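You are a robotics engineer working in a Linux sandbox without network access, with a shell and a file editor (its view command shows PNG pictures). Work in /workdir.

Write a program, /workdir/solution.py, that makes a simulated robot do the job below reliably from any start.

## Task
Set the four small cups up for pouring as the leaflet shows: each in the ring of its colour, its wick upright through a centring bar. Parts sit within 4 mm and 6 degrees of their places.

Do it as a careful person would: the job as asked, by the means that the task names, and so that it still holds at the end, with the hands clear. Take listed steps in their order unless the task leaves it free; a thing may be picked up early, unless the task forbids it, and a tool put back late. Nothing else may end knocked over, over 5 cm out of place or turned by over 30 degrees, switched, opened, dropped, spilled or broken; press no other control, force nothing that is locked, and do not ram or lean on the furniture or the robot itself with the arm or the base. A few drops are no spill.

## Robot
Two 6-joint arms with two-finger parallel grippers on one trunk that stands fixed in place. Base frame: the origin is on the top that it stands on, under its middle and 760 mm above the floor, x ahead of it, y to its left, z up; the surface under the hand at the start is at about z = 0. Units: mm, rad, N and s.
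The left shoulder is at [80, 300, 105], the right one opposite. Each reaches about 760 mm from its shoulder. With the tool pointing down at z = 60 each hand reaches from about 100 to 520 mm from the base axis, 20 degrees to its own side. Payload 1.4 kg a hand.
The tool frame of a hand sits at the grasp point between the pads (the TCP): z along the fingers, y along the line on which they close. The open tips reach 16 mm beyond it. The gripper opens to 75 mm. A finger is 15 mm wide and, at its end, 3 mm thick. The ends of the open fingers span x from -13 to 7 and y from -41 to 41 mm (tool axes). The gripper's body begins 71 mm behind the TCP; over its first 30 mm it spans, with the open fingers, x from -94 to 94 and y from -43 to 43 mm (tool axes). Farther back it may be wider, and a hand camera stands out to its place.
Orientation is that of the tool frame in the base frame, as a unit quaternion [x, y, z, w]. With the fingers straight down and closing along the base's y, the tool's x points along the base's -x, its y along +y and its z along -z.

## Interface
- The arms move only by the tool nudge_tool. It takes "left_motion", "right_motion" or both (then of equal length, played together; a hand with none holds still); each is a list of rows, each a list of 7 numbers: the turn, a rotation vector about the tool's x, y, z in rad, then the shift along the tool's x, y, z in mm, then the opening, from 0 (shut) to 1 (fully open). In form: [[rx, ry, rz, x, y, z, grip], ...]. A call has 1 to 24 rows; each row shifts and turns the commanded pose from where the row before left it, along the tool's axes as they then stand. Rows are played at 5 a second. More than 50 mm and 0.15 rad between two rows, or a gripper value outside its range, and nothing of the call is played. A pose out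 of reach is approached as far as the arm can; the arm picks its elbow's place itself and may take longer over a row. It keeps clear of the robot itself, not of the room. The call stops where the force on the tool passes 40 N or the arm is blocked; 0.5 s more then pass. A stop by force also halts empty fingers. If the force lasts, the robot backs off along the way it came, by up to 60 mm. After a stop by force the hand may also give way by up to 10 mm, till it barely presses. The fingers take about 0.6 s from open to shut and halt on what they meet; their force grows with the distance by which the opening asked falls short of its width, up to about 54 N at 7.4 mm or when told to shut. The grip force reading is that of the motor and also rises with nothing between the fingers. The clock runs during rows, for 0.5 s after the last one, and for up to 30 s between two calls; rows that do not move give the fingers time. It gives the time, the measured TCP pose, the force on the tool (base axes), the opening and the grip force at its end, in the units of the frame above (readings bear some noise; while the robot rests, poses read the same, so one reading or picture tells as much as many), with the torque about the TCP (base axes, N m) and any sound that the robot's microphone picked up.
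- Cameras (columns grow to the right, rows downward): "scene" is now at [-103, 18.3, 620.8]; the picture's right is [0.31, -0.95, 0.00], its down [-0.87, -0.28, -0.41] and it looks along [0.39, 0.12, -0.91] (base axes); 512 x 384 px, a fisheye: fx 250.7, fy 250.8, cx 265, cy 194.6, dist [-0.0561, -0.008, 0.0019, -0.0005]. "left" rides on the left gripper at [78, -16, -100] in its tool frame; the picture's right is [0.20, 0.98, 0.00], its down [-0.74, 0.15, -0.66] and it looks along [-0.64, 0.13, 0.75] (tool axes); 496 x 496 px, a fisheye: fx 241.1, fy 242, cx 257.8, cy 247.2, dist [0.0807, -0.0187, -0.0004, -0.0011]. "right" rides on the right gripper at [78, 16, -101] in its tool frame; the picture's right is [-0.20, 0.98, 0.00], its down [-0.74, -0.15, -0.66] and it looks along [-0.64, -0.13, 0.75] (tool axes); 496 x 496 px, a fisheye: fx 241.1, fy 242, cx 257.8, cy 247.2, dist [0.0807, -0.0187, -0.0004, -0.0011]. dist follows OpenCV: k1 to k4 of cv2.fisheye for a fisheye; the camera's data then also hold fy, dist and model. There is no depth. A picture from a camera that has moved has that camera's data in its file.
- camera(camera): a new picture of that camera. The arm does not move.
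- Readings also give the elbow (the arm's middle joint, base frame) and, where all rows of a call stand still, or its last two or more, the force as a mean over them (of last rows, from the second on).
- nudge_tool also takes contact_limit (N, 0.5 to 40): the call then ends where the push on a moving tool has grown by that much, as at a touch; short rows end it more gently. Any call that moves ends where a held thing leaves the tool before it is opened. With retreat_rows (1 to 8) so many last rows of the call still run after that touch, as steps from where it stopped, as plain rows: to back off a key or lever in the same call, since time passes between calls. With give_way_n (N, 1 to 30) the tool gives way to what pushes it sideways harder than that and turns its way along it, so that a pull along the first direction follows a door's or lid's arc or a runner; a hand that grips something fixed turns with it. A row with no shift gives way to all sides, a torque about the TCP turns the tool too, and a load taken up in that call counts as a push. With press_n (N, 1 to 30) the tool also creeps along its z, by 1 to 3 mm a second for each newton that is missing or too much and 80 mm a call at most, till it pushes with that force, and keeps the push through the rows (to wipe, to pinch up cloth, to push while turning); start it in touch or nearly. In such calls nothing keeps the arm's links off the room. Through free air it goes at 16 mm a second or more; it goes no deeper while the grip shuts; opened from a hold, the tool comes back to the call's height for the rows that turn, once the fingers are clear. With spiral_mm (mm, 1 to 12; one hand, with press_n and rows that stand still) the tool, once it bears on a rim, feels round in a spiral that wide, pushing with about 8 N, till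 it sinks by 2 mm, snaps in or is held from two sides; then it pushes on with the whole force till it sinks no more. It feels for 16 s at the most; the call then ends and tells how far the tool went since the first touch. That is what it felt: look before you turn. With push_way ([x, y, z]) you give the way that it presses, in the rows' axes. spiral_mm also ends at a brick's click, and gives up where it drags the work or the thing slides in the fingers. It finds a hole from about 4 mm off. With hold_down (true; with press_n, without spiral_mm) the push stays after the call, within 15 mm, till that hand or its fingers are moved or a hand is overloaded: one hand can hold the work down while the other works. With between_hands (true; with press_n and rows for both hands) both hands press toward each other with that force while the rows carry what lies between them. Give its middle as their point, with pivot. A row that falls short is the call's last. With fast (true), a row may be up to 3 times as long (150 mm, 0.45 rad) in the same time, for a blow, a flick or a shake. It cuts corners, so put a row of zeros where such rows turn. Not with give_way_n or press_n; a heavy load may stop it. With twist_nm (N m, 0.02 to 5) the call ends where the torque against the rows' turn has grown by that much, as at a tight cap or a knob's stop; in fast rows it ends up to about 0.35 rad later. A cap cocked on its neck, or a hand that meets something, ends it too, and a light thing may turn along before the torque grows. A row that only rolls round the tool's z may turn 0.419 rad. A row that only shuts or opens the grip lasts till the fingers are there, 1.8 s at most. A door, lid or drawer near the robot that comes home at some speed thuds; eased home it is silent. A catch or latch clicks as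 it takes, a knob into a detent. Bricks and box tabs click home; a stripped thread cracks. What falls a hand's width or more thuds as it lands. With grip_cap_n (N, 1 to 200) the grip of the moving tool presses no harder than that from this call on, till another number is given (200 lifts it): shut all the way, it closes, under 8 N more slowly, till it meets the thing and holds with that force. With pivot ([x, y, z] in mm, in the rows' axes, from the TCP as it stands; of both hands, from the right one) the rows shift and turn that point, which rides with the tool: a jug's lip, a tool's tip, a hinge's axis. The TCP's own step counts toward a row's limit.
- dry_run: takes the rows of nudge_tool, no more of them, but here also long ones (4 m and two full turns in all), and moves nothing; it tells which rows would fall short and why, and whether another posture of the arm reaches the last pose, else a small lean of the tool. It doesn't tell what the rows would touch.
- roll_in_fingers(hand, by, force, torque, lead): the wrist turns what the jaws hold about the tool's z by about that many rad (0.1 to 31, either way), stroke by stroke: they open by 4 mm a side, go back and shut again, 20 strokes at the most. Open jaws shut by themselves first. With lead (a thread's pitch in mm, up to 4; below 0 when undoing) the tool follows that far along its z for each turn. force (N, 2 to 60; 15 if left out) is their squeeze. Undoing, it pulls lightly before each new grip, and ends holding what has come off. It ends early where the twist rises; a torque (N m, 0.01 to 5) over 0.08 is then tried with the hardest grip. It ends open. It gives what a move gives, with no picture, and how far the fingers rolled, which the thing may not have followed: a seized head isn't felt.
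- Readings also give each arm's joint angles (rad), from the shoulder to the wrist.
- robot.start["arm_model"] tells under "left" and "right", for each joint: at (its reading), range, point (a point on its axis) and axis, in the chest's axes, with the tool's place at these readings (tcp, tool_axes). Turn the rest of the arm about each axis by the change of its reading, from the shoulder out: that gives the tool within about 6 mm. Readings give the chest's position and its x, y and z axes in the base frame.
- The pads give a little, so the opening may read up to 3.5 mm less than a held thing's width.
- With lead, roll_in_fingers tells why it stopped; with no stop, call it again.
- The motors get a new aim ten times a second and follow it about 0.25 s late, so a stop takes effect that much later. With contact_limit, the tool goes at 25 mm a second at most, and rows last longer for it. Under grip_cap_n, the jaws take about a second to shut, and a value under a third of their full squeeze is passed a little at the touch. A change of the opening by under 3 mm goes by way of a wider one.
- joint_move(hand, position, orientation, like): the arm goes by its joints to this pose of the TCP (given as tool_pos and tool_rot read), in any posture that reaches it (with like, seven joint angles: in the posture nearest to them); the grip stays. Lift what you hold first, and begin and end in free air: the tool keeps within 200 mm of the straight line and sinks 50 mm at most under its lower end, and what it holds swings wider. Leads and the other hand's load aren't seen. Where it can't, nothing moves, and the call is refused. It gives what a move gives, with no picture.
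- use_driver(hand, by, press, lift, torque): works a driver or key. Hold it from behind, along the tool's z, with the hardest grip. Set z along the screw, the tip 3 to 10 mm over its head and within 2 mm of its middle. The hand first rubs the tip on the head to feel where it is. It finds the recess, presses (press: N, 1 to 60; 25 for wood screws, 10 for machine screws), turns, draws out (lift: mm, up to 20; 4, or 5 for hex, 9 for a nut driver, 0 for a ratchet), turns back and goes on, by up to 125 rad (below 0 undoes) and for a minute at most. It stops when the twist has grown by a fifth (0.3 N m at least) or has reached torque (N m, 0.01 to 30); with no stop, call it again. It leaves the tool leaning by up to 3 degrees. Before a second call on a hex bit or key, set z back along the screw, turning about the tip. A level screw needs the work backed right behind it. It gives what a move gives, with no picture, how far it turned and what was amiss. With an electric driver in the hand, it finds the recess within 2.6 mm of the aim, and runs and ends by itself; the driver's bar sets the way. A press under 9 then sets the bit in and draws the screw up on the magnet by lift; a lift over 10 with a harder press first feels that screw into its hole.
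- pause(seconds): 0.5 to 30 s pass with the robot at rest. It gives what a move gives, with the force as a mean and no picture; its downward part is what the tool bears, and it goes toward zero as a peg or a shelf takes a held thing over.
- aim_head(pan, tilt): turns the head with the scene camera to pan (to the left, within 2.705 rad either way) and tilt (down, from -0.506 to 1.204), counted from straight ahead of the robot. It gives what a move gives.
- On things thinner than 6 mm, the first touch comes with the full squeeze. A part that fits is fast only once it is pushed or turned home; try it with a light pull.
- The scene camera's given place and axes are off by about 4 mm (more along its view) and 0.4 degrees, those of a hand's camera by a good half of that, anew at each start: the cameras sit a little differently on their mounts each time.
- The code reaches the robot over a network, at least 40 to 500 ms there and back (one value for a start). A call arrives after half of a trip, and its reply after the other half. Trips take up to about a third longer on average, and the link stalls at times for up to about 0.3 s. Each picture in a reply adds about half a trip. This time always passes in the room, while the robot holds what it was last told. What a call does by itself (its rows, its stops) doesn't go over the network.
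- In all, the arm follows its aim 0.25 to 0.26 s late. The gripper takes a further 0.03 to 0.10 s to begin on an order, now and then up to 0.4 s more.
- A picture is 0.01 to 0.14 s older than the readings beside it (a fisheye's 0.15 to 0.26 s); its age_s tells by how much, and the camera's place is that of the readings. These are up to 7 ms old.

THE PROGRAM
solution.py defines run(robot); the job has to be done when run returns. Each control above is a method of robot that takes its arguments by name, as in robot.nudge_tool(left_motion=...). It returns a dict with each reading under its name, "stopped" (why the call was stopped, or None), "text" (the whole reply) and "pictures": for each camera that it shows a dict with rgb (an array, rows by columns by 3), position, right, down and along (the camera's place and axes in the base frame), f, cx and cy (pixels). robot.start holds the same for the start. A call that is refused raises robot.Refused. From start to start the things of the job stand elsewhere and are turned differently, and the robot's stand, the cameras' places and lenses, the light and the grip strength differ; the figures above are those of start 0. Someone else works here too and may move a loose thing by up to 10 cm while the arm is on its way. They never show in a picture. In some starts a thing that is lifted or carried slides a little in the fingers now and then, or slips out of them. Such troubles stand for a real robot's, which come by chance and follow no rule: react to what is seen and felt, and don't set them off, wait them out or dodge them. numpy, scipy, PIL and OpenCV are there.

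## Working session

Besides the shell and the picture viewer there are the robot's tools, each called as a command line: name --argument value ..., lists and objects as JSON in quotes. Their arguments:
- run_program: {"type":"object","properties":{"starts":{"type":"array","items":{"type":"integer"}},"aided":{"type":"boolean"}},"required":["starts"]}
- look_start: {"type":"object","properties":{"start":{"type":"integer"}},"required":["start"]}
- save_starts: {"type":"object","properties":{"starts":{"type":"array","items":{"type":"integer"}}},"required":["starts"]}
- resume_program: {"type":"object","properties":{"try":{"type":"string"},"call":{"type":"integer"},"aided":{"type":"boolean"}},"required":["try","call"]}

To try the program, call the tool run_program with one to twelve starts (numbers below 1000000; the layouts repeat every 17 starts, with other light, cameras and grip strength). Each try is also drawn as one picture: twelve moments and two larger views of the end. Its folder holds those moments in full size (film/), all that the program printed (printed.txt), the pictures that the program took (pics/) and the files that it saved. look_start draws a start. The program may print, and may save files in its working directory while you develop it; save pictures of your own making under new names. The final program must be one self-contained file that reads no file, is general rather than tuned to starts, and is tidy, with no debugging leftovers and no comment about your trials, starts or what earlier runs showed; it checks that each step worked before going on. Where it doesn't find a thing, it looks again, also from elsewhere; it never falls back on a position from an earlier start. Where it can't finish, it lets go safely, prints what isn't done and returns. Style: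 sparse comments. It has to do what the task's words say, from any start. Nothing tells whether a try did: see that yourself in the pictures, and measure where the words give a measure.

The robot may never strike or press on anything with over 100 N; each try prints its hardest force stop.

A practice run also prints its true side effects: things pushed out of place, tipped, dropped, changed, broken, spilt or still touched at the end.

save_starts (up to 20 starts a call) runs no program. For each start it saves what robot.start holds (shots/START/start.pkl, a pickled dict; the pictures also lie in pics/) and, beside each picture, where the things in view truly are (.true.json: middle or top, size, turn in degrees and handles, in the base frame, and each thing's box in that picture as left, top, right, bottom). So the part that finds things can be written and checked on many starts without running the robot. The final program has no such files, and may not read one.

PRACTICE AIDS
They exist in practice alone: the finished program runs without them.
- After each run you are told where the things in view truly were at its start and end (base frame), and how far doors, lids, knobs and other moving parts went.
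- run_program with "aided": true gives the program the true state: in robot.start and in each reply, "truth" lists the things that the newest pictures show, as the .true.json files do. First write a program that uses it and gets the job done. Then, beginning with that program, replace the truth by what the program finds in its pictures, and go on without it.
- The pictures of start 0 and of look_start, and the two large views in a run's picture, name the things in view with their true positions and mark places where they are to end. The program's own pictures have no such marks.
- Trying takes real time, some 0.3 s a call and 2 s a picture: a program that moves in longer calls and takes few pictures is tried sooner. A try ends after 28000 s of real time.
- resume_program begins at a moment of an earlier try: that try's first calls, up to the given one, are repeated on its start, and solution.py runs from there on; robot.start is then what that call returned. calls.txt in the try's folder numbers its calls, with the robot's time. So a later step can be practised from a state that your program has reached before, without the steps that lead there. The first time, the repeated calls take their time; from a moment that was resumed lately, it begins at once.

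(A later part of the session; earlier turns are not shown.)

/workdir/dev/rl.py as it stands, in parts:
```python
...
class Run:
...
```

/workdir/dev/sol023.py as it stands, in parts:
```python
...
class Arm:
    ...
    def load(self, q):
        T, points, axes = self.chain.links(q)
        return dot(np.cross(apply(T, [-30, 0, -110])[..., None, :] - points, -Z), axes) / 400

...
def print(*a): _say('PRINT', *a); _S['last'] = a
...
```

run_program --starts '[195,188,1,5,8,12,2,3]' --aided true

```text
start 195: the program ran to its end; ended at 1180 s after 443 calls; force stops 0; side effects: none; picture: runs/024_start195/film.png
truly, at the start (base frame, mm): pouring jig middle [249.0, 105.0, 14.0], turned -75.0 degrees; small casting cup middle [301.0, 317.0, 40.0], turned 163.0 degrees; short waxed wick middle [223.0, -241.0, 52.0], turned -85.0 degrees; wick centring bar middle [187.0, -174.0, 15.0], turned 82.0 degrees; small casting cup middle [174.0, 447.0, 40.0], turned 11.0 degrees; short waxed wick middle [282.0, -235.0, 52.0], turned -85.0 degrees; wick centring bar middle [308.0, -92.0, 15.0], turned -22.0 degrees; small casting cup middle [403.0, 349.0, 40.0], turned -13.0 degrees; short waxed wick middle [342.0, -230.0, 52.0], turned -85.0 degrees; wick centring bar middle [347.0, -153.0, 15.0], turned -158.0 degrees; small casting cup middle [408.0, 443.0, 40.0], turned -150.0 degrees; short waxed wick middle [402.0, -224.0, 52.0], turned -85.0 degrees; wick centring bar middle [468.0, -269.0, 6.0], turned 46.0 degrees; steel wax pitcher middle [413.0, -426.0, 48.0], turned 60.0 degrees; casting cup board middle [292.0, 382.0, 5.0], turned -91.0 degrees; wick bar board middle [307.0, -175.0, 5.0], turned -85.0 degrees
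truly, at the end (base frame, mm): pouring jig middle [249.0, 105.0, 14.0], turned -75.0 degrees; small casting cup middle [301.0, 317.0, 40.0], turned 163.0 degrees; short waxed wick middle [223.0, -241.0, 52.0], turned -85.0 degrees; wick centring bar middle [187.0, -174.0, 15.0], turned 82.0 degrees; small casting cup middle [202.0, 532.0, 25.0], turned -1.0 degrees; short waxed wick middle [282.0, -235.0, 52.0], turned -85.0 degrees; wick centring bar middle [308.0, -92.0, 15.0], turned -22.0 degrees; small casting cup middle [452.0, 348.0, 37.0], turned -22.0 degrees; short waxed wick middle [342.0, -230.0, 52.0], turned -85.0 degrees; wick centring bar middle [347.0, -153.0, 15.0], turned -158.0 degrees; small casting cup middle [400.0, 450.0, 40.0], turned -154.0 degrees; short waxed wick middle [402.0, -224.0, 52.0], turned -85.0 degrees; wick centring bar middle [468.0, -269.0, 6.0], turned 46.0 degrees; craft stick middle [382.0, 565.0, 1.0], turned -66.0 degrees; casting cup board middle [292.0, 382.0, 5.0], turned -91.0 degrees; craft stick middle [312.0, 569.0, 1.0], turned -88.0 degrees
truly, parts that move: left hot plate heat dial turns from 210 (shut) to 0 (open) degrees: 210 at the start, 210 to 210 on the way, 210 at the end; kitchen scale tare button slides from 0 (shut) to 2 (open) mm: -0 at the start, -0 to -0 on the way, -0 at the end
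the orange cup is not where it was

start 188: the program ran to its end; ended at 836 s after 377 calls; force stops 0; side effects: wicking cup green broken; picture: runs/024_start188/film.png
truly, at the start (base frame, mm): pouring jig middle [269.0, -35.0, 14.0], turned -86.0 degrees; small casting cup middle [212.0, 140.0, 40.0], turned -133.0 degrees; short waxed wick middle [220.0, -348.0, 52.0], turned -90.0 degrees; wick centring bar middle [126.0, -182.0, 6.0], turned 84.0 degrees; small casting cup middle [270.0, 252.0, 40.0], turned -50.0 degrees; short waxed wick middle [280.0, -348.0, 52.0], turned -90.0 degrees; wick centring bar middle [280.0, -250.0, 15.0], turned -95.0 degrees; small casting cup middle [403.0, 147.0, 40.0], turned 24.0 degrees; short waxed wick middle [340.0, -348.0, 52.0], turned -90.0 degrees; wick centring bar middle [487.0, -350.0, 6.0], turned 40.0 degrees; small casting cup middle [424.0, 269.0, 40.0], turned 34.0 degrees; short waxed wick middle [400.0, -348.0, 52.0], turned -90.0 degrees; wick centring bar middle [387.0, -382.0, 15.0], turned 4.0 degrees; wick bar board middle [310.0, -290.0, 5.0], turned -90.0 degrees; craft stick middle [382.0, 415.0, 1.0], turned -66.0 degrees; casting cup board middle [307.0, 186.0, 5.0], turned -91.0 degrees
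truly, at the end (base frame, mm): pouring jig middle [269.0, -35.0, 14.0], turned -86.0 degrees; small casting cup middle [266.0, 168.0, 40.0], turned 126.0 degrees; short waxed wick middle [220.0, -348.0, 52.0], turned -90.0 degrees; wick centring bar middle [126.0, -182.0, 6.0], turned 84.0 degrees; small casting cup middle [349.0, 230.0, 40.0], turned -83.0 degrees; wick centring bar middle [280.0, -250.0, 15.0], turned -95.0 degrees; small casting cup middle [400.0, 150.0, 40.0], turned 25.0 degrees; wick centring bar middle [487.0, -350.0, 6.0], turned 40.0 degrees; small casting cup middle [488.0, 287.0, 25.0], turned 65.0 degrees; wick centring bar middle [387.0, -382.0, 15.0], turned 4.0 degrees; casting cup board middle [307.0, 186.0, 5.0], turned -91.0 degrees; craft stick middle [382.0, 415.0, 1.0], turned -66.0 degrees; craft stick middle [312.0, 419.0, 1.0], turned -88.0 degrees; craft stick middle [337.0, 447.0, 1.0], turned -81.0 degrees; steel wax pitcher middle [527.0, 456.0, 48.0], turned 10.0 degrees; craft stick middle [282.0, 424.0, 1.0], turned -91.0 degrees
truly, parts that move: kitchen scale tare button slides from 0 (shut) to 2 (open) mm: -0 at the start, -0 to -0 on the way, -0 at the end

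start 1: the program ran to its end; ended at 932 s after 387 calls; force stops 0; side effects: wicking cup blue broken; picture: runs/024_start1/film.png
truly, at the start (base frame, mm): pouring jig middle [269.0, -35.0, 14.0], turned -86.0 degrees; small casting cup middle [212.0, 140.0, 40.0], turned -133.0 degrees; short waxed wick middle [220.0, -348.0, 52.0], turned -90.0 degrees; wick centring bar middle [126.0, -182.0, 6.0], turned 84.0 degrees; small casting cup middle [270.0, 252.0, 40.0], turned -50.0 degrees; short waxed wick middle [280.0, -348.0, 52.0], turned -90.0 degrees; wick centring bar middle [280.0, -250.0, 15.0], turned -95.0 degrees; small casting cup middle [403.0, 147.0, 40.0], turned 24.0 degrees; short waxed wick middle [340.0, -348.0, 52.0], turned -90.0 degrees; wick centring bar middle [487.0, -350.0, 6.0], turned 40.0 degrees; small casting cup middle [424.0, 269.0, 40.0], turned 34.0 degrees; short waxed wick middle [400.0, -348.0, 52.0], turned -90.0 degrees; wick centring bar middle [387.0, -382.0, 15.0], turned 4.0 degrees; wick bar board middle [310.0, -290.0, 5.0], turned -90.0 degrees; craft stick middle [382.0, 415.0, 1.0], turned -66.0 degrees; casting cup board middle [307.0, 186.0, 5.0], turned -91.0 degrees
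truly, at the end (base frame, mm): pouring jig middle [269.0, -35.0, 14.0], turned -86.0 degrees; small casting cup middle [328.0, 146.0, 40.0], turned -126.0 degrees; wick centring bar middle [126.0, -182.0, 6.0], turned 84.0 degrees; small casting cup middle [289.0, 239.0, 40.0], turned -43.0 degrees; wick centring bar middle [280.0, -250.0, 15.0], turned -95.0 degrees; small casting cup middle [478.0, 168.0, 25.0], turned -45.0 degrees; wick centring bar middle [487.0, -350.0, 6.0], turned 40.0 degrees; small casting cup middle [487.0, 264.0, 25.0], turned 81.0 degrees; wick centring bar middle [387.0, -382.0, 15.0], turned 4.0 degrees; casting cup board middle [307.0, 186.0, 5.0], turned -91.0 degrees; craft stick middle [382.0, 415.0, 1.0], turned -66.0 degrees; craft stick middle [312.0, 419.0, 1.0], turned -88.0 degrees; craft stick middle [337.0, 447.0, 1.0], turned -81.0 degrees; steel wax pitcher middle [527.0, 456.0, 48.0], turned 10.0 degrees; craft stick middle [282.0, 424.0, 1.0], turned -91.0 degrees; craft stick middle [297.0, 441.0, 1.0], turned -90.0 degrees
truly, parts that move: kitchen scale tare button slides from 0 (shut) to 2 (open) mm: -0 at the start, -0 to -0 on the way, -0 at the end

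start 5: the program ran to its end; ended at 750 s after 305 calls; force stops 0; side effects: wicking cup green broken; picture: runs/024_start5/film.png
truly, at the start (base frame, mm): pouring jig middle [228.0, 105.0, 14.0], turned -88.0 degrees; small casting cup middle [356.0, 357.0, 40.0], turned -93.0 degrees; short waxed wick middle [226.0, -218.0, 52.0], turned -87.0 degrees; wick centring bar middle [181.0, -112.0, 15.0], turned 67.0 degrees; small casting cup middle [274.0, 270.0, 40.0], turned -120.0 degrees; short waxed wick middle [286.0, -215.0, 52.0], turned -87.0 degrees; wick centring bar middle [294.0, -170.0, 15.0], turned 11.0 degrees; short waxed wick middle [345.0, -211.0, 52.0], turned -87.0 degrees; wick centring bar middle [477.0, -238.0, 6.0], turned -93.0 degrees; small casting cup middle [382.0, 434.0, 40.0], turned 7.0 degrees; short waxed wick middle [405.0, -208.0, 52.0], turned -87.0 degrees; wick centring bar middle [433.0, -75.0, 15.0], turned -161.0 degrees; casting cup board middle [320.0, 347.0, 5.0], turned -90.0 degrees; steel wax pitcher middle [413.0, -426.0, 48.0], turned 60.0 degrees; left hot plate heat dial middle [523.0, -395.0, 43.0], turned to 210.0 degrees (shut 210.0, open 0.0); wick bar board middle [312.0, -155.0, 5.0], turned -87.0 degrees
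truly, at the end (base frame, mm): pouring jig middle [228.0, 105.0, 14.0], turned -88.0 degrees; small casting cup middle [396.0, 403.0, 40.0], turned -52.0 degrees; wick centring bar middle [181.0, -112.0, 15.0], turned 67.0 degrees; small casting cup middle [336.0, 262.0, 40.0], turned -121.0 degrees; wick centring bar middle [294.0, -170.0, 15.0], turned 11.0 degrees; small casting cup middle [175.0, 407.0, 37.0], turned -146.0 degrees; wick centring bar middle [477.0, -238.0, 6.0], turned -93.0 degrees; small casting cup middle [384.0, 489.0, 25.0], turned 1.0 degrees; wick centring bar middle [433.0, -75.0, 15.0], turned -161.0 degrees; casting cup board middle [320.0, 347.0, 5.0], turned -90.0 degrees; sponge middle [25.0, -530.0, 16.0]; craft stick middle [382.0, 565.0, 1.0], turned -66.0 degrees; candle snuffer middle [58.0, -670.0, 15.0], turned 174.0 degrees; craft stick middle [312.0, 569.0, 1.0], turned -88.0 degrees; craft stick middle [337.0, 597.0, 1.0], turned -81.0 degrees; craft stick middle [282.0, 574.0, 1.0], turned -91.0 degrees
truly, parts that move: left hot plate heat dial turns from 210 (shut) to 0 (open) degrees: 210 at the start, 210 to 210 on the way, 210 at the end
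the pink cup is not where it was

start 8: the program ran to its end; ended at 1097 s after 447 calls; force stops 0; side effects: wicking cup blue broken; picture: runs/024_start8/film.png
truly, at the start (base frame, mm): pouring jig middle [249.0, 105.0, 14.0], turned -75.0 degrees; small casting cup middle [301.0, 317.0, 40.0], turned 163.0 degrees; short waxed wick middle [223.0, -241.0, 52.0], turned -85.0 degrees; wick centring bar middle [187.0, -174.0, 15.0], turned 82.0 degrees; small casting cup middle [174.0, 447.0, 40.0], turned 11.0 degrees; short waxed wick middle [282.0, -235.0, 52.0], turned -85.0 degrees; wick centring bar middle [308.0, -92.0, 15.0], turned -22.0 degrees; small casting cup middle [403.0, 349.0, 40.0], turned -13.0 degrees; short waxed wick middle [342.0, -230.0, 52.0], turned -85.0 degrees; wick centring bar middle [347.0, -153.0, 15.0], turned -158.0 degrees; small casting cup middle [408.0, 443.0, 40.0], turned -150.0 degrees; short waxed wick middle [402.0, -224.0, 52.0], turned -85.0 degrees; wick centring bar middle [468.0, -269.0, 6.0], turned 46.0 degrees; steel wax pitcher middle [413.0, -426.0, 48.0], turned 60.0 degrees; casting cup board middle [292.0, 382.0, 5.0], turned -91.0 degrees; wick bar board middle [307.0, -175.0, 5.0], turned -85.0 degrees
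truly, at the end (base frame, mm): pouring jig middle [249.0, 105.0, 14.0], turned -75.0 degrees; small casting cup middle [375.0, 323.0, 40.0], turned -161.0 degrees; wick centring bar middle [187.0, -174.0, 15.0], turned 82.0 degrees; small casting cup middle [182.0, 464.0, 40.0], turned 14.0 degrees; wick centring bar middle [308.0, -92.0, 15.0], turned -22.0 degrees; small casting cup middle [452.0, 350.0, 31.0], turned -16.0 degrees; wick centring bar middle [347.0, -153.0, 15.0], turned -158.0 degrees; small casting cup middle [474.0, 460.0, 25.0], turned -115.0 degrees; wick centring bar middle [468.0, -269.0, 6.0], turned 46.0 degrees; craft stick middle [382.0, 565.0, 1.0], turned -66.0 degrees; casting cup board middle [292.0, 382.0, 5.0], turned -91.0 degrees; craft stick middle [312.0, 569.0, 1.0], turned -88.0 degrees; sponge middle [25.0, -530.0, 16.0]; craft stick middle [337.0, 597.0, 1.0], turned -81.0 degrees; craft stick middle [282.0, 574.0, 1.0], turned -91.0 degrees; craft stick middle [297.0, 591.0, 1.0], turned -90.0 degrees

start 12: the program ran to its end; ended at 1106 s after 445 calls; force stops 0; side effects: none; picture: runs/024_start12/film.png
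truly, at the start (base frame, mm): pouring jig middle [238.0, 94.0, 14.0], turned -77.0 degrees; small casting cup middle [235.0, 299.0, 40.0], turned -63.0 degrees; short waxed wick middle [220.0, -198.0, 52.0], turned -90.0 degrees; wick centring bar middle [190.0, -135.0, 15.0], turned 64.0 degrees; small casting cup middle [211.0, 462.0, 36.0], turned -65.0 degrees; short waxed wick middle [280.0, -198.0, 52.0], turned -90.0 degrees; wick centring bar middle [421.0, -68.0, 15.0], turned -66.0 degrees; small casting cup middle [403.0, 279.0, 40.0], turned 174.0 degrees; short waxed wick middle [340.0, -198.0, 52.0], turned -90.0 degrees; wick centring bar middle [505.0, -139.0, 6.0], turned -168.0 degrees; small casting cup middle [384.0, 388.0, 40.0], turned 28.0 degrees; short waxed wick middle [400.0, -198.0, 52.0], turned -90.0 degrees; wick centring bar middle [482.0, -240.0, 6.0], turned -58.0 degrees; steel wax pitcher middle [413.0, -426.0, 48.0], turned 60.0 degrees; casting cup board middle [311.0, 344.0, 5.0], turned -90.0 degrees; left hot plate heat dial middle [523.0, -395.0, 43.0], turned to 210.0 degrees (shut 210.0, open 0.0)
truly, at the end (base frame, mm): pouring jig middle [238.0, 94.0, 14.0], turned -77.0 degrees; small casting cup middle [235.0, 299.0, 40.0], turned -63.0 degrees; wick centring bar middle [190.0, -135.0, 15.0], turned 64.0 degrees; small casting cup middle [217.0, 462.0, 36.0], turned -75.0 degrees; wick centring bar middle [421.0, -68.0, 15.0], turned -66.0 degrees; small casting cup middle [384.0, 198.0, 25.0], turned 169.0 degrees; wick centring bar middle [505.0, -139.0, 6.0], turned -168.0 degrees; small casting cup middle [484.0, 406.0, 25.0], turned 82.0 degrees; wick centring bar middle [482.0, -240.0, 6.0], turned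 -58.0 degrees; casting cup board middle [311.0, 344.0, 5.0], turned -90.0 degrees; craft stick middle [382.0, 565.0, 1.0], turned -66.0 degrees; sponge middle [25.0, -530.0, 16.0]; craft stick middle [312.0, 569.0, 1.0], turned -88.0 degrees; candle snuffer middle [58.0, -670.0, 15.0], turned 174.0 degrees; craft stick middle [282.0, 574.0, 1.0], turned -91.0 degrees; craft stick middle [337.0, 597.0, 1.0], turned -81.0 degrees
truly, parts that move: left hot plate heat dial turns from 210 (shut) to 0 (open) degrees: 210 at the start, 210 to 210 on the way, 210 at the end
the orange cup is not where it was

start 2: the program crashed; ended at 185 s after 68 calls; force stops 0; side effects: none; picture: runs/024_start2/film.png
truly, at the start (base frame, mm): pouring jig middle [237.0, 119.0, 14.0], turned -96.0 degrees; small casting cup middle [173.0, 321.0, 40.0], turned -33.0 degrees; short waxed wick middle [220.0, -198.0, 52.0], turned -90.0 degrees; wick centring bar middle [65.0, -103.0, 6.0], turned 67.0 degrees; small casting cup middle [193.0, 444.0, 40.0], turned 110.0 degrees; short waxed wick middle [280.0, -198.0, 52.0], turned -90.0 degrees; wick centring bar middle [202.0, -79.0, 15.0], turned 18.0 degrees; small casting cup middle [329.0, 369.0, 40.0], turned -50.0 degrees; short waxed wick middle [340.0, -198.0, 52.0], turned -90.0 degrees; wick centring bar middle [506.0, -221.0, 6.0], turned -24.0 degrees; small casting cup middle [474.0, 455.0, 25.0], turned -85.0 degrees; short waxed wick middle [400.0, -198.0, 52.0], turned -90.0 degrees; wick centring bar middle [430.0, -141.0, 15.0], turned -21.0 degrees; steel wax pitcher middle [413.0, -426.0, 48.0], turned 60.0 degrees; casting cup board middle [296.0, 377.0, 5.0], turned -87.0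 degrees; left hot plate heat dial middle [523.0, -395.0, 43.0], turned to 210.0 degrees (shut 210.0, open 0.0)
truly, at the end (base frame, mm): pouring jig middle [237.0, 119.0, 14.0], turned -96.0 degrees; small casting cup middle [152.0, 320.0, 36.0], turned -31.0 degrees; wick centring bar middle [65.0, -103.0, 6.0], turned 67.0 degrees; small casting cup middle [193.0, 444.0, 40.0], turned 110.0 degrees; wick centring bar middle [202.0, -79.0, 15.0], turned 18.0 degrees; small casting cup middle [329.0, 369.0, 40.0], turned -50.0 degrees; wick centring bar middle [506.0, -221.0, 6.0], turned -24.0 degrees; small casting cup middle [474.0, 455.0, 25.0], turned -85.0 degrees; wick centring bar middle [430.0, -141.0, 15.0], turned -21.0 degrees; casting cup board middle [296.0, 377.0, 5.0], turned -87.0 degrees; sponge middle [25.0, -530.0, 16.0]; candle snuffer middle [58.0, -670.0, 15.0], turned 174.0 degrees; trivet middle [250.0, -610.0, 9.0], turned -85.0 degrees; craft stick middle [282.0, 574.0, 1.0], turned -91.0 degrees; craft stick middle [270.0, 585.0, 1.0], turned -92.0 degrees; craft stick middle [297.0, 591.0, 1.0], turned -90.0 degrees
truly, parts that move: left hot plate heat dial turns from 210 (shut) to 0 (open) degrees: 210 at the start, 210 to 210 on the way, 210 at the end
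Traceback (most recent call last):
  File "solution.py", line 1928, in run
    if plan.cost < 6: job.fetch(p, plan)
                      ~~~~~~~~~^^^^^^^^^
  File "solution.py", line 1709, in fetch
    arm.grip(*[0] * 7, grip_cap_n=thing.force)
    ~~~~~~~~^^^^^^^^^^^^^^^^^^^^^^^^^^^^^^^^^^
  File "solution.py", line 1924, in grip
    out.append((angle(cup.T[:3, 2], Z), res)); raise Done
                                               ^^^^^^^^^^
<run_path>.run.<locals>.Done

During handling of the above exception, another exception occurred:

Traceback (most recent call last):
  File "solution.py", line 1929, in run
    except Done: job.withdraw(job.busy, 60)
                 ~~~~~~~~~~~~^^^^^^^^^^^^^^
  File "solution.py", line 1483, in withdraw
    arm.move((off, 11), (further, 22))
    ~~~~~~~~^^^^^^^^^^^^^^^^^^^^^^^^^^
  File "solution.py", line 877, in move
    self.play(self.rows(commands + commands[-1:]))
    ~~~~~~~~~^^^^^^^^^^^^^^^^^^^^^^^^^^^^^^^^^^^^^
  File "solution.py", line 832, in play
    raise Setback(f"the {self.hand} arm fell short")
<run_path>.Setback: the left arm fell short

start 3: the program ran to its end; ended at 1254 s after 450 calls; force stops 0; side effects: none; picture: runs/024_start3/film.png
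truly, at the start (base frame, mm): pouring jig middle [274.0, 117.0, 14.0], turned -92.0 degrees; small casting cup middle [382.0, 301.0, 40.0], turned 169.0 degrees; short waxed wick middle [232.0, -180.0, 52.0], turned -88.0 degrees; wick centring bar middle [182.0, -124.0, 12.0], turned -23.0 degrees; small casting cup middle [491.0, 379.0, 25.0], turned -26.0 degrees; short waxed wick middle [292.0, -178.0, 52.0], turned -88.0 degrees; wick centring bar middle [450.0, -229.0, 11.0], turned 61.0 degrees; small casting cup middle [183.0, 464.0, 40.0], turned -157.0 degrees; short waxed wick middle [352.0, -176.0, 52.0], turned -88.0 degrees; wick centring bar middle [373.0, -265.0, 6.0], turned 45.0 degrees; small casting cup middle [334.0, 411.0, 40.0], turned -110.0 degrees; short waxed wick middle [412.0, -175.0, 52.0], turned -88.0 degrees; wick centring bar middle [428.0, -108.0, 15.0], turned 67.0 degrees; steel wax pitcher middle [413.0, -426.0, 48.0], turned 60.0 degrees; casting cup board middle [305.0, 378.0, 5.0], turned -92.0 degrees; left hot plate heat dial middle [523.0, -395.0, 43.0], turned to 210.0 degrees (shut 210.0, open 0.0)
truly, at the end (base frame, mm): pouring jig middle [274.0, 117.0, 14.0], turned -92.0 degrees; small casting cup middle [394.0, 223.0, 25.0], turned -15.0 degrees; wick centring bar middle [182.0, -124.0, 12.0], turned -23.0 degrees; small casting cup middle [583.0, 382.0, 24.0], turned -58.0 degrees; wick centring bar middle [450.0, -229.0, 11.0], turned 61.0 degrees; small casting cup middle [200.0, 529.0, 25.0], turned -178.0 degrees; wick centring bar middle [373.0, -265.0, 6.0], turned 45.0 degrees; small casting cup middle [385.0, 430.0, 40.0], turned -127.0 degrees; wick centring bar middle [428.0, -108.0, 15.0],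 turned 67.0 degrees; casting cup board middle [305.0, 378.0, 5.0], turned -92.0 degrees; craft stick middle [312.0, 569.0, 1.0], turned -88.0 degrees; sponge middle [25.0, -530.0, 16.0]; craft stick middle [382.0, 565.0, 1.0], turned -66.0 degrees; craft stick middle [282.0, 574.0, 1.0], turned -91.0 degrees; craft stick middle [297.0, 591.0, 1.0], turned -90.0 degrees; craft stick middle [270.0, 585.0, 1.0], turned -92.0 degrees
truly, parts that move: left hot plate heat dial turns from 210 (shut) to 0 (open) degrees: 210 at the start, 210 to 210 on the way, 210 at the end; kitchen scale tare button slides from 0 (shut) to 2 (open) mm: -0 at the start, -0 to -0 on the way, -0 at the end
```

```bash
cd /workdir/dev; cp sol023.py ../solution.py; python - <<'EOF'
import pickle,glob,numpy as np,collections
S=collections.defaultdict(list)
for f in sorted(glob.glob('/workdir/runs/024*/out.pkl')):
    for tilt,res in pickle.load(open(f,'rb')):
        for i,(cap,c) in enumerate(res):
            ws=[x[0] for x in c if x[0]>30]
            if any(x[3] for x in c) or any(x[2] for x in c): print(f.split('/')[-2],i,cap,[(x[0],x[1],x[2] and x[2][:60],x[3],x[5],x[6]) for x in c])
            if ws: S[cap].append((c[0][0],min(ws),any(x[3] for x in c),any(x[2] for x in c)))
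for cap in sorted(S):
    a=np.array(S[cap],float); print(cap,len(a),'crack',a[:,2].sum(),'stops',a[:,3].sum(),'\n first',np.histogram(a[:,0],np.arange(39,58))[0],'\n min  ',np.histogram(a[:,1],np.arange(39,58))[0])
EOF
```

```text
024_start1 6 2.5 [(43.4, 8.4, None, False, ([276.0, 241.0, 40.0], 0), [270.7, 246.9, 57.4]), (40.0, 6.2, None, True, ([282.0, 242.0, 87.0], 2), [275.6, 247.5, 104.7]), (40.0, 6.6, None, False, ([287.0, 240.0, 52.0], 3), [280.4, 244.9, 69.3])]
024_start1 26 1 [(49.8, 1.3, None, False, ([434.0, 133.0, 40.0], 0), [401.5, 140.9, 56.0]), (40.8, 0.0, 'stopped in row 18 (left hand): the held thing left the tool;', False, ([426.0, 138.0, 40.0], 0), [396.9, 143.2, 85.8])]
024_start188 15 1.5 [(41.6, 0.0, 'stopped in row 4 (left hand): the held thing left the tool; ', False, ([266.0, 168.0, 40.0], 0), [203.6, 127.0, 58.3])]
024_start188 0 1 [(52.5, 0.6, None, False, ([404.0, 149.0, 40.0], 0), [399.9, 142.0, 56.6]), (41.2, 12.2, None, True, ([401.0, 150.0, 65.0], 1), [397.0, 143.7, 93.9]), (39.3, 5.5, None, False, ([401.0, 150.0, 41.0], 1), [398.1, 142.8, 66.7])]
024_start3 12 1.5 [(26.6, 0.1, 'stopped in row 7 (left hand): the held thing left the tool; ', False, ([420.0, 231.0, 25.0], 83), [378.6, 300.8, 53.9])]
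024_start5 11 2 [(26.6, 0.1, 'stopped in row 7 (left hand): the held thing left the tool; ', False, ([396.0, 401.0, 40.0], 0), [357.7, 360.2, 56.6])]
024_start5 14 2.5 [(43.8, 13.5, None, False, ([180.0, 403.0, 38.0], 16), [159.7, 389.1, 49.3]), (40.0, 6.3, None, True, ([178.0, 402.0, 83.0], 17), [158.6, 387.6, 93.1]), (40.0, 6.3, None, False, ([181.0, 406.0, 42.0], 17), [160.0, 391.8, 52.5])]
024_start8 3 1 [(44.7, 5.1, None, False, ([178.0, 455.0, 40.0], 0), [170.1, 453.8, 56.8]), (35.0, 6.7, None, True, ([180.0, 461.0, 84.0], 1), [172.4, 458.9, 101.9]), (35.6, 5.8, None, False, ([182.0, 463.0, 47.0], 2), [173.4, 461.4, 64.1])]
1 104 crack 2.0 stops 1.0 
 first [ 1  0  0  0  0  2  2  2  4 13 14 12  6 20  9 15  4  0] 
 min   [ 2  1  0  0  0  1  2  2  5 18 17 13  6 17  6 11  2  0]
1.5 102 crack 0.0 stops 1.0 
 first [ 0  1  1  0  2  2  2  3  4 12 23 33  7  7  2  3  0  0] 
 min   [ 0  2  1  0  2  2  1  3  6 13 23 33  7  6  0  3  0  0]
2 99 crack 0.0 stops 0.0 
 first [ 1  0  0  0  2  2  0  4  8  8 21 45  2  3  0  2  0  0] 
 min   [ 1  0  0  1  2  2  1  6  7  8 21 43  2  3  0  1  0  0]
2.5 102 crack 2.0 stops 0.0 
 first [ 0  0  0  1  3  3 11 12 16 12 14 28  1  0  1  0  0  0] 
 min   [ 0  2  0  1  2  7 10 18 16  8 13 23  1  0  1  0  0  0]
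```

```bash
cd /workdir/dev; cat > x82.py <<'EOF'
"""cup grips: duration of the call, width and force"""
from rl import *
rows=[]
for d in sorted(glob.glob('/workdir/runs/02[013]*')):
    try: r=Run(d.split('/')[-1])
    except Exception as e: continue
    # network: duration of still calls
    base=np.median([rep['time_s']-r.calls[n-1][2]['time_s']-0.2*len(k.get('left_motion') or k.get('right_motion')) for n,(c,k,rep) in enumerate(r.calls) if n and c=='nudge_tool' and r.calls[n-1][0]=='nudge_tool' and len(k.get('left_motion') or k.get('right_motion'))==3 and 'time_s' in r.calls[n-1][2]])
    for n,(c,k,rep) in enumerate(r.calls,1):
        if c=='nudge_tool' and k.get('grip_cap_n') is not None and k['grip_cap_n']<8:
            h='left' if 'left_motion' in k else 'right'
            nx=[x for x in r.calls[n:n+3] if x[0]=='nudge_tool'][0][2]
            rows.append((round(rep['time_s']-r.calls[n-2][2]['time_s']-base,1),rep[h+'_width'],rep[h+'_gripper_force'],nx[h+'_width'],nx[h+'_gripper_force'],d[-10:],n,round(base,2)))
for x in sorted(rows): 
    if x[1]<47 or abs(x[1]-x[3])>1 or x[2]>6: print(x)
print(np.histogram([x[0] for x in rows],np.arange(1,6,.2)))
EOF
timeout 500 python x82.py; sed -n 78,82p ../runs/023_start195/calls.txt | cut -c1-300;  python - <<'EOF'
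from rl import *
r=Run('023_start195'); print(r.calls[79][2]['text'][:1500])
EOF
```

```text
(np.float64(2.6), 49.9, 1.6, 45.5, 4.7, '0_start178', 82, np.float64(1.0))
(np.float64(2.6), 50.3, 1.3, 46.2, 4.8, '1_start192', 141, np.float64(0.7))
(np.float64(2.6), 50.6, 1.9, 45.3, 4.4, '0_start186', 77, np.float64(0.8))
(np.float64(2.7), 50.4, 1.6, 46.8, 10.9, '3_start198', 149, np.float64(0.6))
(np.float64(2.8), 46.7, 4.1, 46.7, 3.1, '0_start172', 631, np.float64(0.6))
(np.float64(2.8), 46.8, 3.5, 46.8, 3.1, '1_start194', 133, np.float64(0.7))
(np.float64(2.8), 50.2, 1.8, 45.8, 5.9, '0_start180', 79, np.float64(0.8))
(np.float64(2.8), 50.7, 1.7, 46.1, 4.3, '0_start172', 337, np.float64(0.6))
(np.float64(2.9), 44.4, 2.8, 44.4, 3.1, '3_start186', 191, np.float64(0.8))
(np.float64(2.9), 46.8, 3.4, 46.8, 2.6, '3_start186', 114, np.float64(0.8))
(np.float64(3.0), 43.9, 2.6, 44.2, 3.1, '1_start203', 162, np.float64(0.6))
(np.float64(3.1), 44.0, 3.0, 44.4, 3.8, '0_start186', 154, np.float64(0.8))
(np.float64(3.1), 45.1, 5.8, 45.1, 5.6, '1_start188', 106, np.float64(0.6))
(np.float64(3.1), 46.0, 4.2, 46.0, 3.9, '0_start186', 182, np.float64(0.8))
(np.float64(3.1), 46.2, 4.4, 46.2, 4.2, '1_start189', 163, np.float64(0.6))
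(np.float64(3.1), 47.4, 9.7, 46.5, 4.1, '0_start186', 54, np.float64(0.8))
(np.float64(3.1), 47.8, 18.0, 45.3, 5.5, '1_start188', 59, np.float64(0.6))
(np.float64(3.1), 48.7, 19.2, 45.9, 4.2, '0_start185', 162, np.float64(0.7))
(np.float64(3.1), 49.2, 0.7, 44.7, 6.3, '0_start183', 62, np.float64(0.8))
(np.float64(3.2), 44.0, 3.4, 44.0, 3.0, '3_start203', 158, np.float64(0.6))
(np.float64(3.3), 44.8, 4.7, 45.3, 5.1, '1_start196', 56, np.float64(0.8))
(np.float64(3.3), 44.8, 9.9, 41.2, 5.7, '3_start195', 80, np.float64(1.0))
(np.float64(3.3), 45.0, 5.4, 45.0, 5.8, '3_start203', 82, np.float64(0.6))
(np.float64(3.3), 45.3, 4.8, 45.3, 4.3, '3_start186', 209, np.float64(0.8))
(np.float64(3.3), 45.3, 5.4, 45.3, 5.5, '1_start188', 82, np.float64(0.6))
(np.float64(3.3), 45.7, 4.7, 45.7, 4.3, '0_start176', 123, np.float64(0.7))
(np.float64(3.3), 46.1, 4.1, 46.2, 4.2, '3_start186', 144, np.float64(0.8))
(np.float64(3.3), 46.1, 4.4, 46.1, 4.4, '0_start173', 113, np.float64(0.6))
(np.float64(3.3), 46.3, 3.5, 46.3, 4.5, '1_start191', 134, np.float64(0.7))
(np.float64(3.3), 46.5, 4.1, 46.5, 4.7, '3_start203', 124, np.float64(0.6))
(np.float64(3.3), 46.8, 4.2, 46.8, 3.6, '0_start183', 135, np.float64(0.8))
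(np.float64(3.5), 46.2, 4.6, 46.1, 4.8, '3_start187', 175, np.float64(0.7))
(np.float64(4.1), 38.8, 11.7, 37.6, 6.4, '0_start172', 221, np.float64(0.6))
(array([ 0,  0,  0,  0,  0,  0,  0,  9, 46, 64, 18, 12,  1,  0,  0,  1,  0,  0,  0,  0,  0,  0,  0,  0]), array([1. , 1.2, 1.4, 1.6, 1.8, 2. , 2.2, 2.4, 2.6, 2.8, 3. , 3.2, 3.4, 3.6, 3.8, 4. , 4.2, 4.4, 4.6, 4.8, 5. , 5.2, 5.4, 5.6, 5.8]))
78 210.8 s nudge_tool
79 212.4 s nudge_tool
80 216.7 s nudge_tool
81 219.2 s nudge_tool
82 219.7 s camera
time_s: 216.7
left_tool_pos: [170.3, 449.1, 56.8]
left_tool_rot: [-0.466, 0.885, 0.005, 0.009]
left_ft_force: [-1.6, -1.2, -0.6]
left_mean force: [-1.9, -1.09, -0.3]
left_torque: [-0.03, -0.03, -0.03]
left_width: 44.8
left_gripper_force: 9.9
left_joint angles: [-0.941, -0.147, 0.0, 2.232, 1.035, 1.573, 0.03]
left_elbow: [49.3, 284.0, 364.6]
right_tool_pos: [76.4, -533.7, 214.1]
right_tool_rot: [0.714, 0.684, -0.087, 0.124]
right_ft_force: [-0.1, 2.1, -1.8]
right_mean force: [-0.11, 0.91, -0.83]
right_torque: [0.06, -0.04, 0.05]
right_width: 75.1
right_gripper_force: 0.0
right_joint angles: [-1.541, -0.19, 0.0, 1.628, 1.403, 1.532, 0.077]
right_elbow: [57.9, -272.2, 363.4]
left joints allow a turn about the tool's z of: [2.269, -2.094]
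chest position: [0.1, -0.1, 105.0]
chest axes: [[1.0, 0.0, 0.0], [0.0, 1.0, 0.0], [0.0, 0.0, 1.0]]
head pan, tilt: [0.002, 1.002]
```

```bash
cd /workdir/dev; python - <<'EOF'
import pickle,glob,numpy as np,collections
S=collections.defaultdict(list)
for f in sorted(glob.glob('/workdir/runs/016*/out.pkl')):
    for mode,tilt,dia,res in pickle.load(open(f,'rb')):
        for i,c in enumerate(res):
            if c[0][0]<30 or len(c)<3: continue
            dur=c[0][4]-res[i-1][-1][4] if i%5 else np.nan
            S[mode].append((c[0][0],c[0][1],c[1][0],c[1][1],any(x[3] for x in c),dur))
            if any(x[3] for x in c): print(mode,[x[:2]+x[3:4] for x in c])
for m in sorted(S):
    a=np.array(S[m],float); print('mode',m,len(a),'crack',a[:,4].sum(),'moving at end',(a[:,1]>7.5).sum(),'later jerk',((a[:,0]-a[:,2])>2).sum(),'\n first',np.histogram(a[:,0],np.arange(39,58))[0],'\n then ',np.histogram(a[:,2],np.arange(39,58))[0])
S=collections.defaultdict(list)
for f in sorted(glob.glob('/workdir/runs/024*/out.pkl')):
    for tilt,res in pickle.load(open(f,'rb')):
        print(f.split('/')[-2],round(tilt),' '.join(f"{cap}:{c[0][0]:.1f}/{c[0][1]:.1f}"+(f">{c[1][0]:.1f}" if len(c)>1 and abs(c[1][0]-c[0][0])>1 else '')+(f">>{c[2][0]:.1f}" if len(c)>2 and abs(c[1][0]-c[2][0])>1 else '') for cap,c in res))
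EOF
```

```text
1 [(41.4, 5.3, True), (41.4, 5.7, False), (75.0, 0.0, False)]
1 [(43.2, 14.6, False), (41.6, 5.4, True), (74.6, 0.0, False)]
1 [(41.7, 9.1, True), (40.8, 7.2, False), (74.9, 0.1, False)]
3 [(47.1, 5.3, False), (40.6, 6.2, True), (74.9, 0.1, False)]
0 [(44.8, 17.2, False), (37.7, 7.2, True), (74.7, 0.1, False)]
1 [(42.5, 11.5, False), (38.7, 8.6, True), (74.9, 0.1, False)]
mode 0 190 crack 1.0 moving at end 4 later jerk 8 
 first [ 0  0  0  1  6 13 20 35 55 40 16  3  1  0  0  0  0  0] 
 then  [ 0  0  0  1  7 16 23 36 54 33 15  3  1  0  0  0  0  0]
mode 1 107 crack 4.0 moving at end 3 later jerk 1 
 first [ 0  0  2  1  8 20 25 33 17  1  0  0  0  0  0  0  0  0] 
 then  [ 0  1  2  0  7 21 24 34 16  1  0  0  0  0  0  0  0  0]
mode 2 150 crack 0.0 moving at end 0 later jerk 4 
 first [ 0  0  0  0  3  6  7 13 32 12 29 42  3  1  0  2  0  0] 
 then  [ 0  0  0  0  4  6  7 14 32 14 28 42  1  1  0  1  0  0]
mode 3 218 crack 1.0 moving at end 53 later jerk 172 
 first [ 0  0  0  0  0  2 11 20 17 38 34 36 49  9  1  1  0  0] 
 then  [ 0  2  7  6 26 31 26 30 55 29  3  3  0  0  0  0  0  0]
mode 4 84 crack 0.0 moving at end 0 later jerk 0 
 first [ 0  0  0  0  0  0  0 18 62  4  0  0  0  0  0  0  0  0] 
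 then  [ 0  0  0  0  0  0  0 18 59  5  2  0  0  0  0  0  0  0]
024_start1 0 1:47.8/3.7 1.5:50.3/1.8 2:50.7/1.5 2.5:49.4/2.5 1:48.5/2.8 1.5:50.6/1.8 2:50.7/1.7 2.5:48.7/3.4 1:54.2/1.2>50.2 1.5:50.4/2.1 2:50.5/2.1 2.5:50.6/1.9 1:54.3/1.0 1.5:50.3/1.7 2:50.4/1.6 2.5:47.7/1.9 1:47.4/1.9 1.5:47.8/0.9 2:44.5/3.1 2.5:0.1/16.5
024_start1 1 1.5:49.2/2.7 2:49.5/2.1 2.5:50.6/1.8 1:49.8/2.0 1.5:47.9/2.7 2:49.1/1.3 2.5:43.4/8.4>40.0
024_start1 0 2:50.3/2.3 2.5:50.5/1.9>46.4 1:51.5/0.9 1.5:52.8/1.4 2:48.3/2.3 2.5:50.2/1.7>46.5 1:49.2/3.4 1.5:50.7/1.7 2:50.0/1.8 2.5:49.2/1.7 1:49.1/2.0 1.5:50.0/1.3 2:50.5/1.5 2.5:46.8/2.9 1:50.4/1.7>48.6 1.5:48.1/2.6 2:50.1/1.7 2.5:50.6/2.0>46.2 1:52.0/0.6 1.5:49.2/2.3 2:50.1/1.9 2.5:49.4/2.3 1:50.0/1.6 1.5:48.3/3.2 2:49.0/2.6 2.5:48.6/2.7 1:49.8/1.3>40.8 1.5:0.0/19.1
024_start1 0 2.5:48.5/2.6 1:53.3/0.6>48.9 1.5:51.9/1.5 2:0.1/20.3
024_start12 17 1.5:52.5/1.2 2:52.2/1.4 2.5:51.0/1.8 1:50.3/1.7 1.5:49.6/1.9 2:49.2/2.1 2.5:46.1/5.3 1:52.8/1.0 1.5:49.6/2.5 2:50.2/1.7 2.5:45.7/5.0 1:50.4/1.9 1.5:50.6/1.8 2:50.0/2.1 2.5:49.2/2.1 1:50.1/1.3 1.5:48.9/1.9 2:49.8/2.3 2.5:49.0/2.0 1:50.4/1.6 1.5:50.5/2.1 2:50.7/1.6 2.5:45.2/4.5 1:53.0/0.9 1.5:48.1/2.6 2:50.4/1.6 2.5:47.9/2.9 1:48.3/2.4 1.5:50.5/1.2 2:50.3/0.9 2.5:50.5/1.4 1:49.8/1.5 1.5:47.9/3.3 2:49.2/2.6 2.5:49.6/2.8 1:49.8/1.7
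024_start12 0 2:50.5/1.5 2.5:50.4/2.0 1:52.8/0.6 1.5:49.5/2.0 2:47.8/2.5 2.5:47.8/2.3 1:54.1/1.3>48.5 1.5:49.8/1.4 2:50.1/1.3 2.5:46.0/3.7 1:50.5/0.8 1.5:50.2/1.1 2:48.0/2.9>45.6 2.5:48.0/3.0 1:49.0/2.3 1.5:50.3/1.8 2:49.3/2.0 2.5:50.2/1.4 1:49.8/1.4 1.5:0.2/0.0
024_start12 1 2.5:50.6/2.6 1:52.3/0.0>48.7 1.5:49.1/2.1 2:49.3/2.3 2.5:45.7/4.1 1:47.6/3.5 1.5:50.4/1.2 2:50.4/2.1 2.5:48.1/2.9 1:52.0/1.5 1.5:53.4/1.7>>48.9 2:54.0/1.8>50.2 2.5:47.9/3.3 1:53.2/1.3 1.5:49.8/2.1 2:27.2/0.0
024_start188 0 2:50.5/1.5 2.5:47.5/3.9 1:54.0/1.0 1.5:49.4/3.1 2:49.6/2.6 2.5:50.3/1.8 1:50.2/1.9 1.5:50.6/1.6 2:50.5/1.2 2.5:49.7/2.1 1:52.9/0.6 1.5:48.1/2.2 2:48.4/2.5 2.5:50.7/2.0 1:53.0/0.6>49.8 1.5:41.6/0.0 2:0.0/15.4
024_start188 1 2.5:47.7/4.2 1:55.7/0.1>49.9 1.5:48.7/3.7 2:50.4/1.8 2.5:46.8/3.8 1:52.9/0.4 1.5:44.9/5.0 2:50.3/1.5 2.5:50.7/1.3 1:54.1/1.2 1.5:50.6/2.3 2:50.3/2.0 2.5:50.4/1.2 1:52.8/1.0>47.9 1.5:50.4/1.7 2:50.1/1.3 2.5:46.2/4.2 1:48.3/2.7 1.5:50.6/1.5 2:50.5/1.3 2.5:46.4/3.8 1:54.0/0.5 1.5:50.6/1.2 2:0.1/0.1
024_start188 0 1:52.5/0.6>41.2>>39.3
024_start188 0 1.5:50.5/1.9 2:50.5/1.4 2.5:47.1/3.4 1:54.4/1.3 1.5:54.3/1.4 2:47.7/3.6 2.5:0.0/0.0
024_start195 1 2.5:50.4/1.4 1:52.9/1.1 1.5:49.2/2.0 2:50.2/1.9 2.5:45.7/4.6 1:48.2/2.9 1.5:49.7/2.1 2:48.7/2.6 2.5:53.2/2.6 1:54.0/1.5 1.5:50.3/1.4 2:50.5/1.8 2.5:49.6/0.1>46.3 1:52.8/1.2 1.5:54.2/1.9 2:48.4/2.0 2.5:46.6/3.9 1:52.3/1.7 1.5:48.8/1.7 2:0.0/0.0
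024_start195 0 1:52.7/0.5 1.5:53.1/1.0>>47.0 2:48.9/2.4 2.5:49.5/2.1 1:0.1/0.0
024_start195 1 1.5:52.0/1.2 2:49.6/2.3 2.5:50.6/1.7>46.2 1:54.1/0.8>50.7 1.5:49.5/2.3 2:50.0/1.8 2.5:46.0/4.6 1:50.6/1.4 1.5:49.5/1.6 2:49.5/2.4 2.5:45.4/4.2 1:47.9/2.9 1.5:50.7/2.2 2:50.6/1.6 2.5:47.9/2.8 1:45.6/4.5 1.5:48.3/2.0 2:50.7/1.9 2.5:49.0/2.6 1:54.1/1.1 1.5:50.5/1.8 2:50.6/1.4 2.5:45.0/4.9 1:53.8/0.4 1.5:48.2/3.1 2:49.5/2.5 2.5:50.5/1.7 1:52.8/0.9 1.5:48.4/2.4 2:50.4/1.8 2.5:50.4/1.5 1:49.4/1.9 1.5:50.5/1.6 2:50.4/2.2>43.4 2.5:47.6/2.4 1:48.2/2.0
024_start3 0 1.5:49.7/1.4 2:49.0/2.0 2.5:46.8/3.2 1:53.1/0.9 1.5:51.0/1.8 2:48.6/2.2 2.5:49.7/2.2 1:50.0/1.7 1.5:49.5/2.2 2:49.4/2.4 2.5:45.2/8.1 1:52.6/0.5 1.5:26.6/0.1
024_start3 83 2:51.9/1.2 2.5:48.7/3.6 1:52.1/1.5 1.5:52.2/1.4 2:50.4/1.9 2.5:50.4/1.8 1:52.7/1.5 1.5:51.8/1.6 2:49.5/1.7 2.5:50.5/1.8 1:49.2/0.4 1.5:47.4/2.3 2:47.3/2.0 2.5:47.7/2.2 1:50.9/0.4 1.5:43.3/6.0 2:43.1/5.9 2.5:46.5/2.7 1:51.4/0.9 1.5:44.8/1.6 2:47.4/2.3 2.5:44.2/2.9 1:39.9/2.4 1.5:45.2/0.7>40.8 2:39.5/4.7 2.5:42.2/2.2 1:44.1/0.8 1.5:40.0/2.9 2:34.6/13.8 2.5:0.0/0.0
024_start3 1 2.5:47.6/4.9 1:54.0/1.0 1.5:49.3/2.5 2:50.4/2.3 2.5:49.1/3.0 1:53.8/0.5 1.5:49.4/2.5 2:50.1/2.2 2.5:50.6/1.9 1:55.9/0.8 1.5:0.1/17.5
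024_start3 1 1:55.2/0.9>49.2 1.5:50.4/2.4 2:43.6/5.0 2.5:45.6/3.8 1:48.8/1.0 1.5:46.3/3.1 2:46.1/2.5 2.5:47.5/1.6 1:45.0/3.4 1.5:46.6/2.7 2:46.3/3.0 2.5:47.6/2.2 1:52.5/1.0 1.5:0.1/16.9
024_start5 0 2.5:47.4/3.5 1:54.2/0.7>50.6 1.5:49.5/2.7 2:47.9/3.8 2.5:48.5/2.9 1:50.4/1.8 1.5:49.0/2.2 2:50.5/1.8>>46.4 2.5:46.4/4.6 1:49.6/1.9 1.5:50.3/1.1 2:26.6/0.1
024_start5 0 1:51.5/1.8 1.5:52.0/0.9 2:52.0/1.4 2.5:50.6/1.7 1:54.0/0.7 1.5:51.3/1.3 2:50.5/1.8 2.5:47.6/4.1 1:51.4/1.4 1.5:50.5/2.1 2:52.0/1.6 2.5:44.8/5.7 1:52.0/0.8 1.5:52.1/1.9 2:49.7/2.8 2.5:45.4/2.6 1:54.1/1.1 1.5:49.9/2.4 2:0.0/0.0
024_start5 15 1.5:52.0/1.0>>48.4 2:47.9/2.6>46.3 2.5:50.5/2.7 1:48.7/1.7 1.5:48.0/2.3 2:50.5/2.5 2.5:48.4/1.8 1:49.8/2.0 1.5:45.2/4.8 2:48.7/2.2 2.5:48.1/2.2>>44.5 1:49.4/1.3 1.5:46.8/2.5 2:49.2/1.7 2.5:43.8/13.5>40.0
024_start8 0 1:48.0/3.0 1.5:50.3/2.3 2:50.6/1.5 2.5:50.5/1.8 1:53.2/1.0>48.3 1.5:51.6/2.4 2:47.8/2.6 2.5:45.9/6.9 1:52.7/1.9 1.5:50.4/1.8 2:54.2/2.0 2.5:46.1/4.4 1:53.3/1.6 1.5:51.8/1.1 2:46.7/3.4 2.5:48.2/2.6>44.0 1:48.1/2.2 1.5:49.5/2.0 2:47.6/2.8 2.5:48.6/1.4>44.8 1:46.3/2.2 1.5:43.5/3.0 2:44.9/1.5 2.5:43.5/3.3 1:0.0/0.1
024_start8 1 1.5:49.3/2.3 2:50.5/1.8 2.5:48.9/1.8 1:44.7/5.1>35.0
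024_start8 19 2:51.5/1.5 2.5:50.1/2.5 1:54.5/1.1 1.5:54.1/1.1 2:49.4/1.7 2.5:50.5/1.8 1:55.8/1.1 1.5:50.2/2.2 2:50.4/2.4 2.5:50.4/1.7 1:48.6/2.4 1.5:50.4/2.0 2:50.7/1.9 2.5:50.7/2.2>44.0 1:46.7/3.0 1.5:50.6/1.0 2:49.3/1.5 2.5:47.0/2.9 1:51.0/1.0 1.5:50.3/1.2 2:50.8/2.0>>48.5 2.5:49.4/1.5 1:49.1/2.2 1.5:50.7/1.2 2:46.8/2.8 2.5:49.5/2.1 1:48.4/1.6 1.5:51.8/1.6 2:50.5/1.7 2.5:50.8/1.8 1:51.3/1.2 1.5:49.2/1.5 2:49.2/2.6 2.5:44.0/7.2 1:48.2/2.5 1.5:50.2/1.0
024_start8 1 2.5:45.9/4.3 1:48.0/2.7 1.5:48.0/3.0 2:49.3/2.0 2.5:0.3/0.0
```

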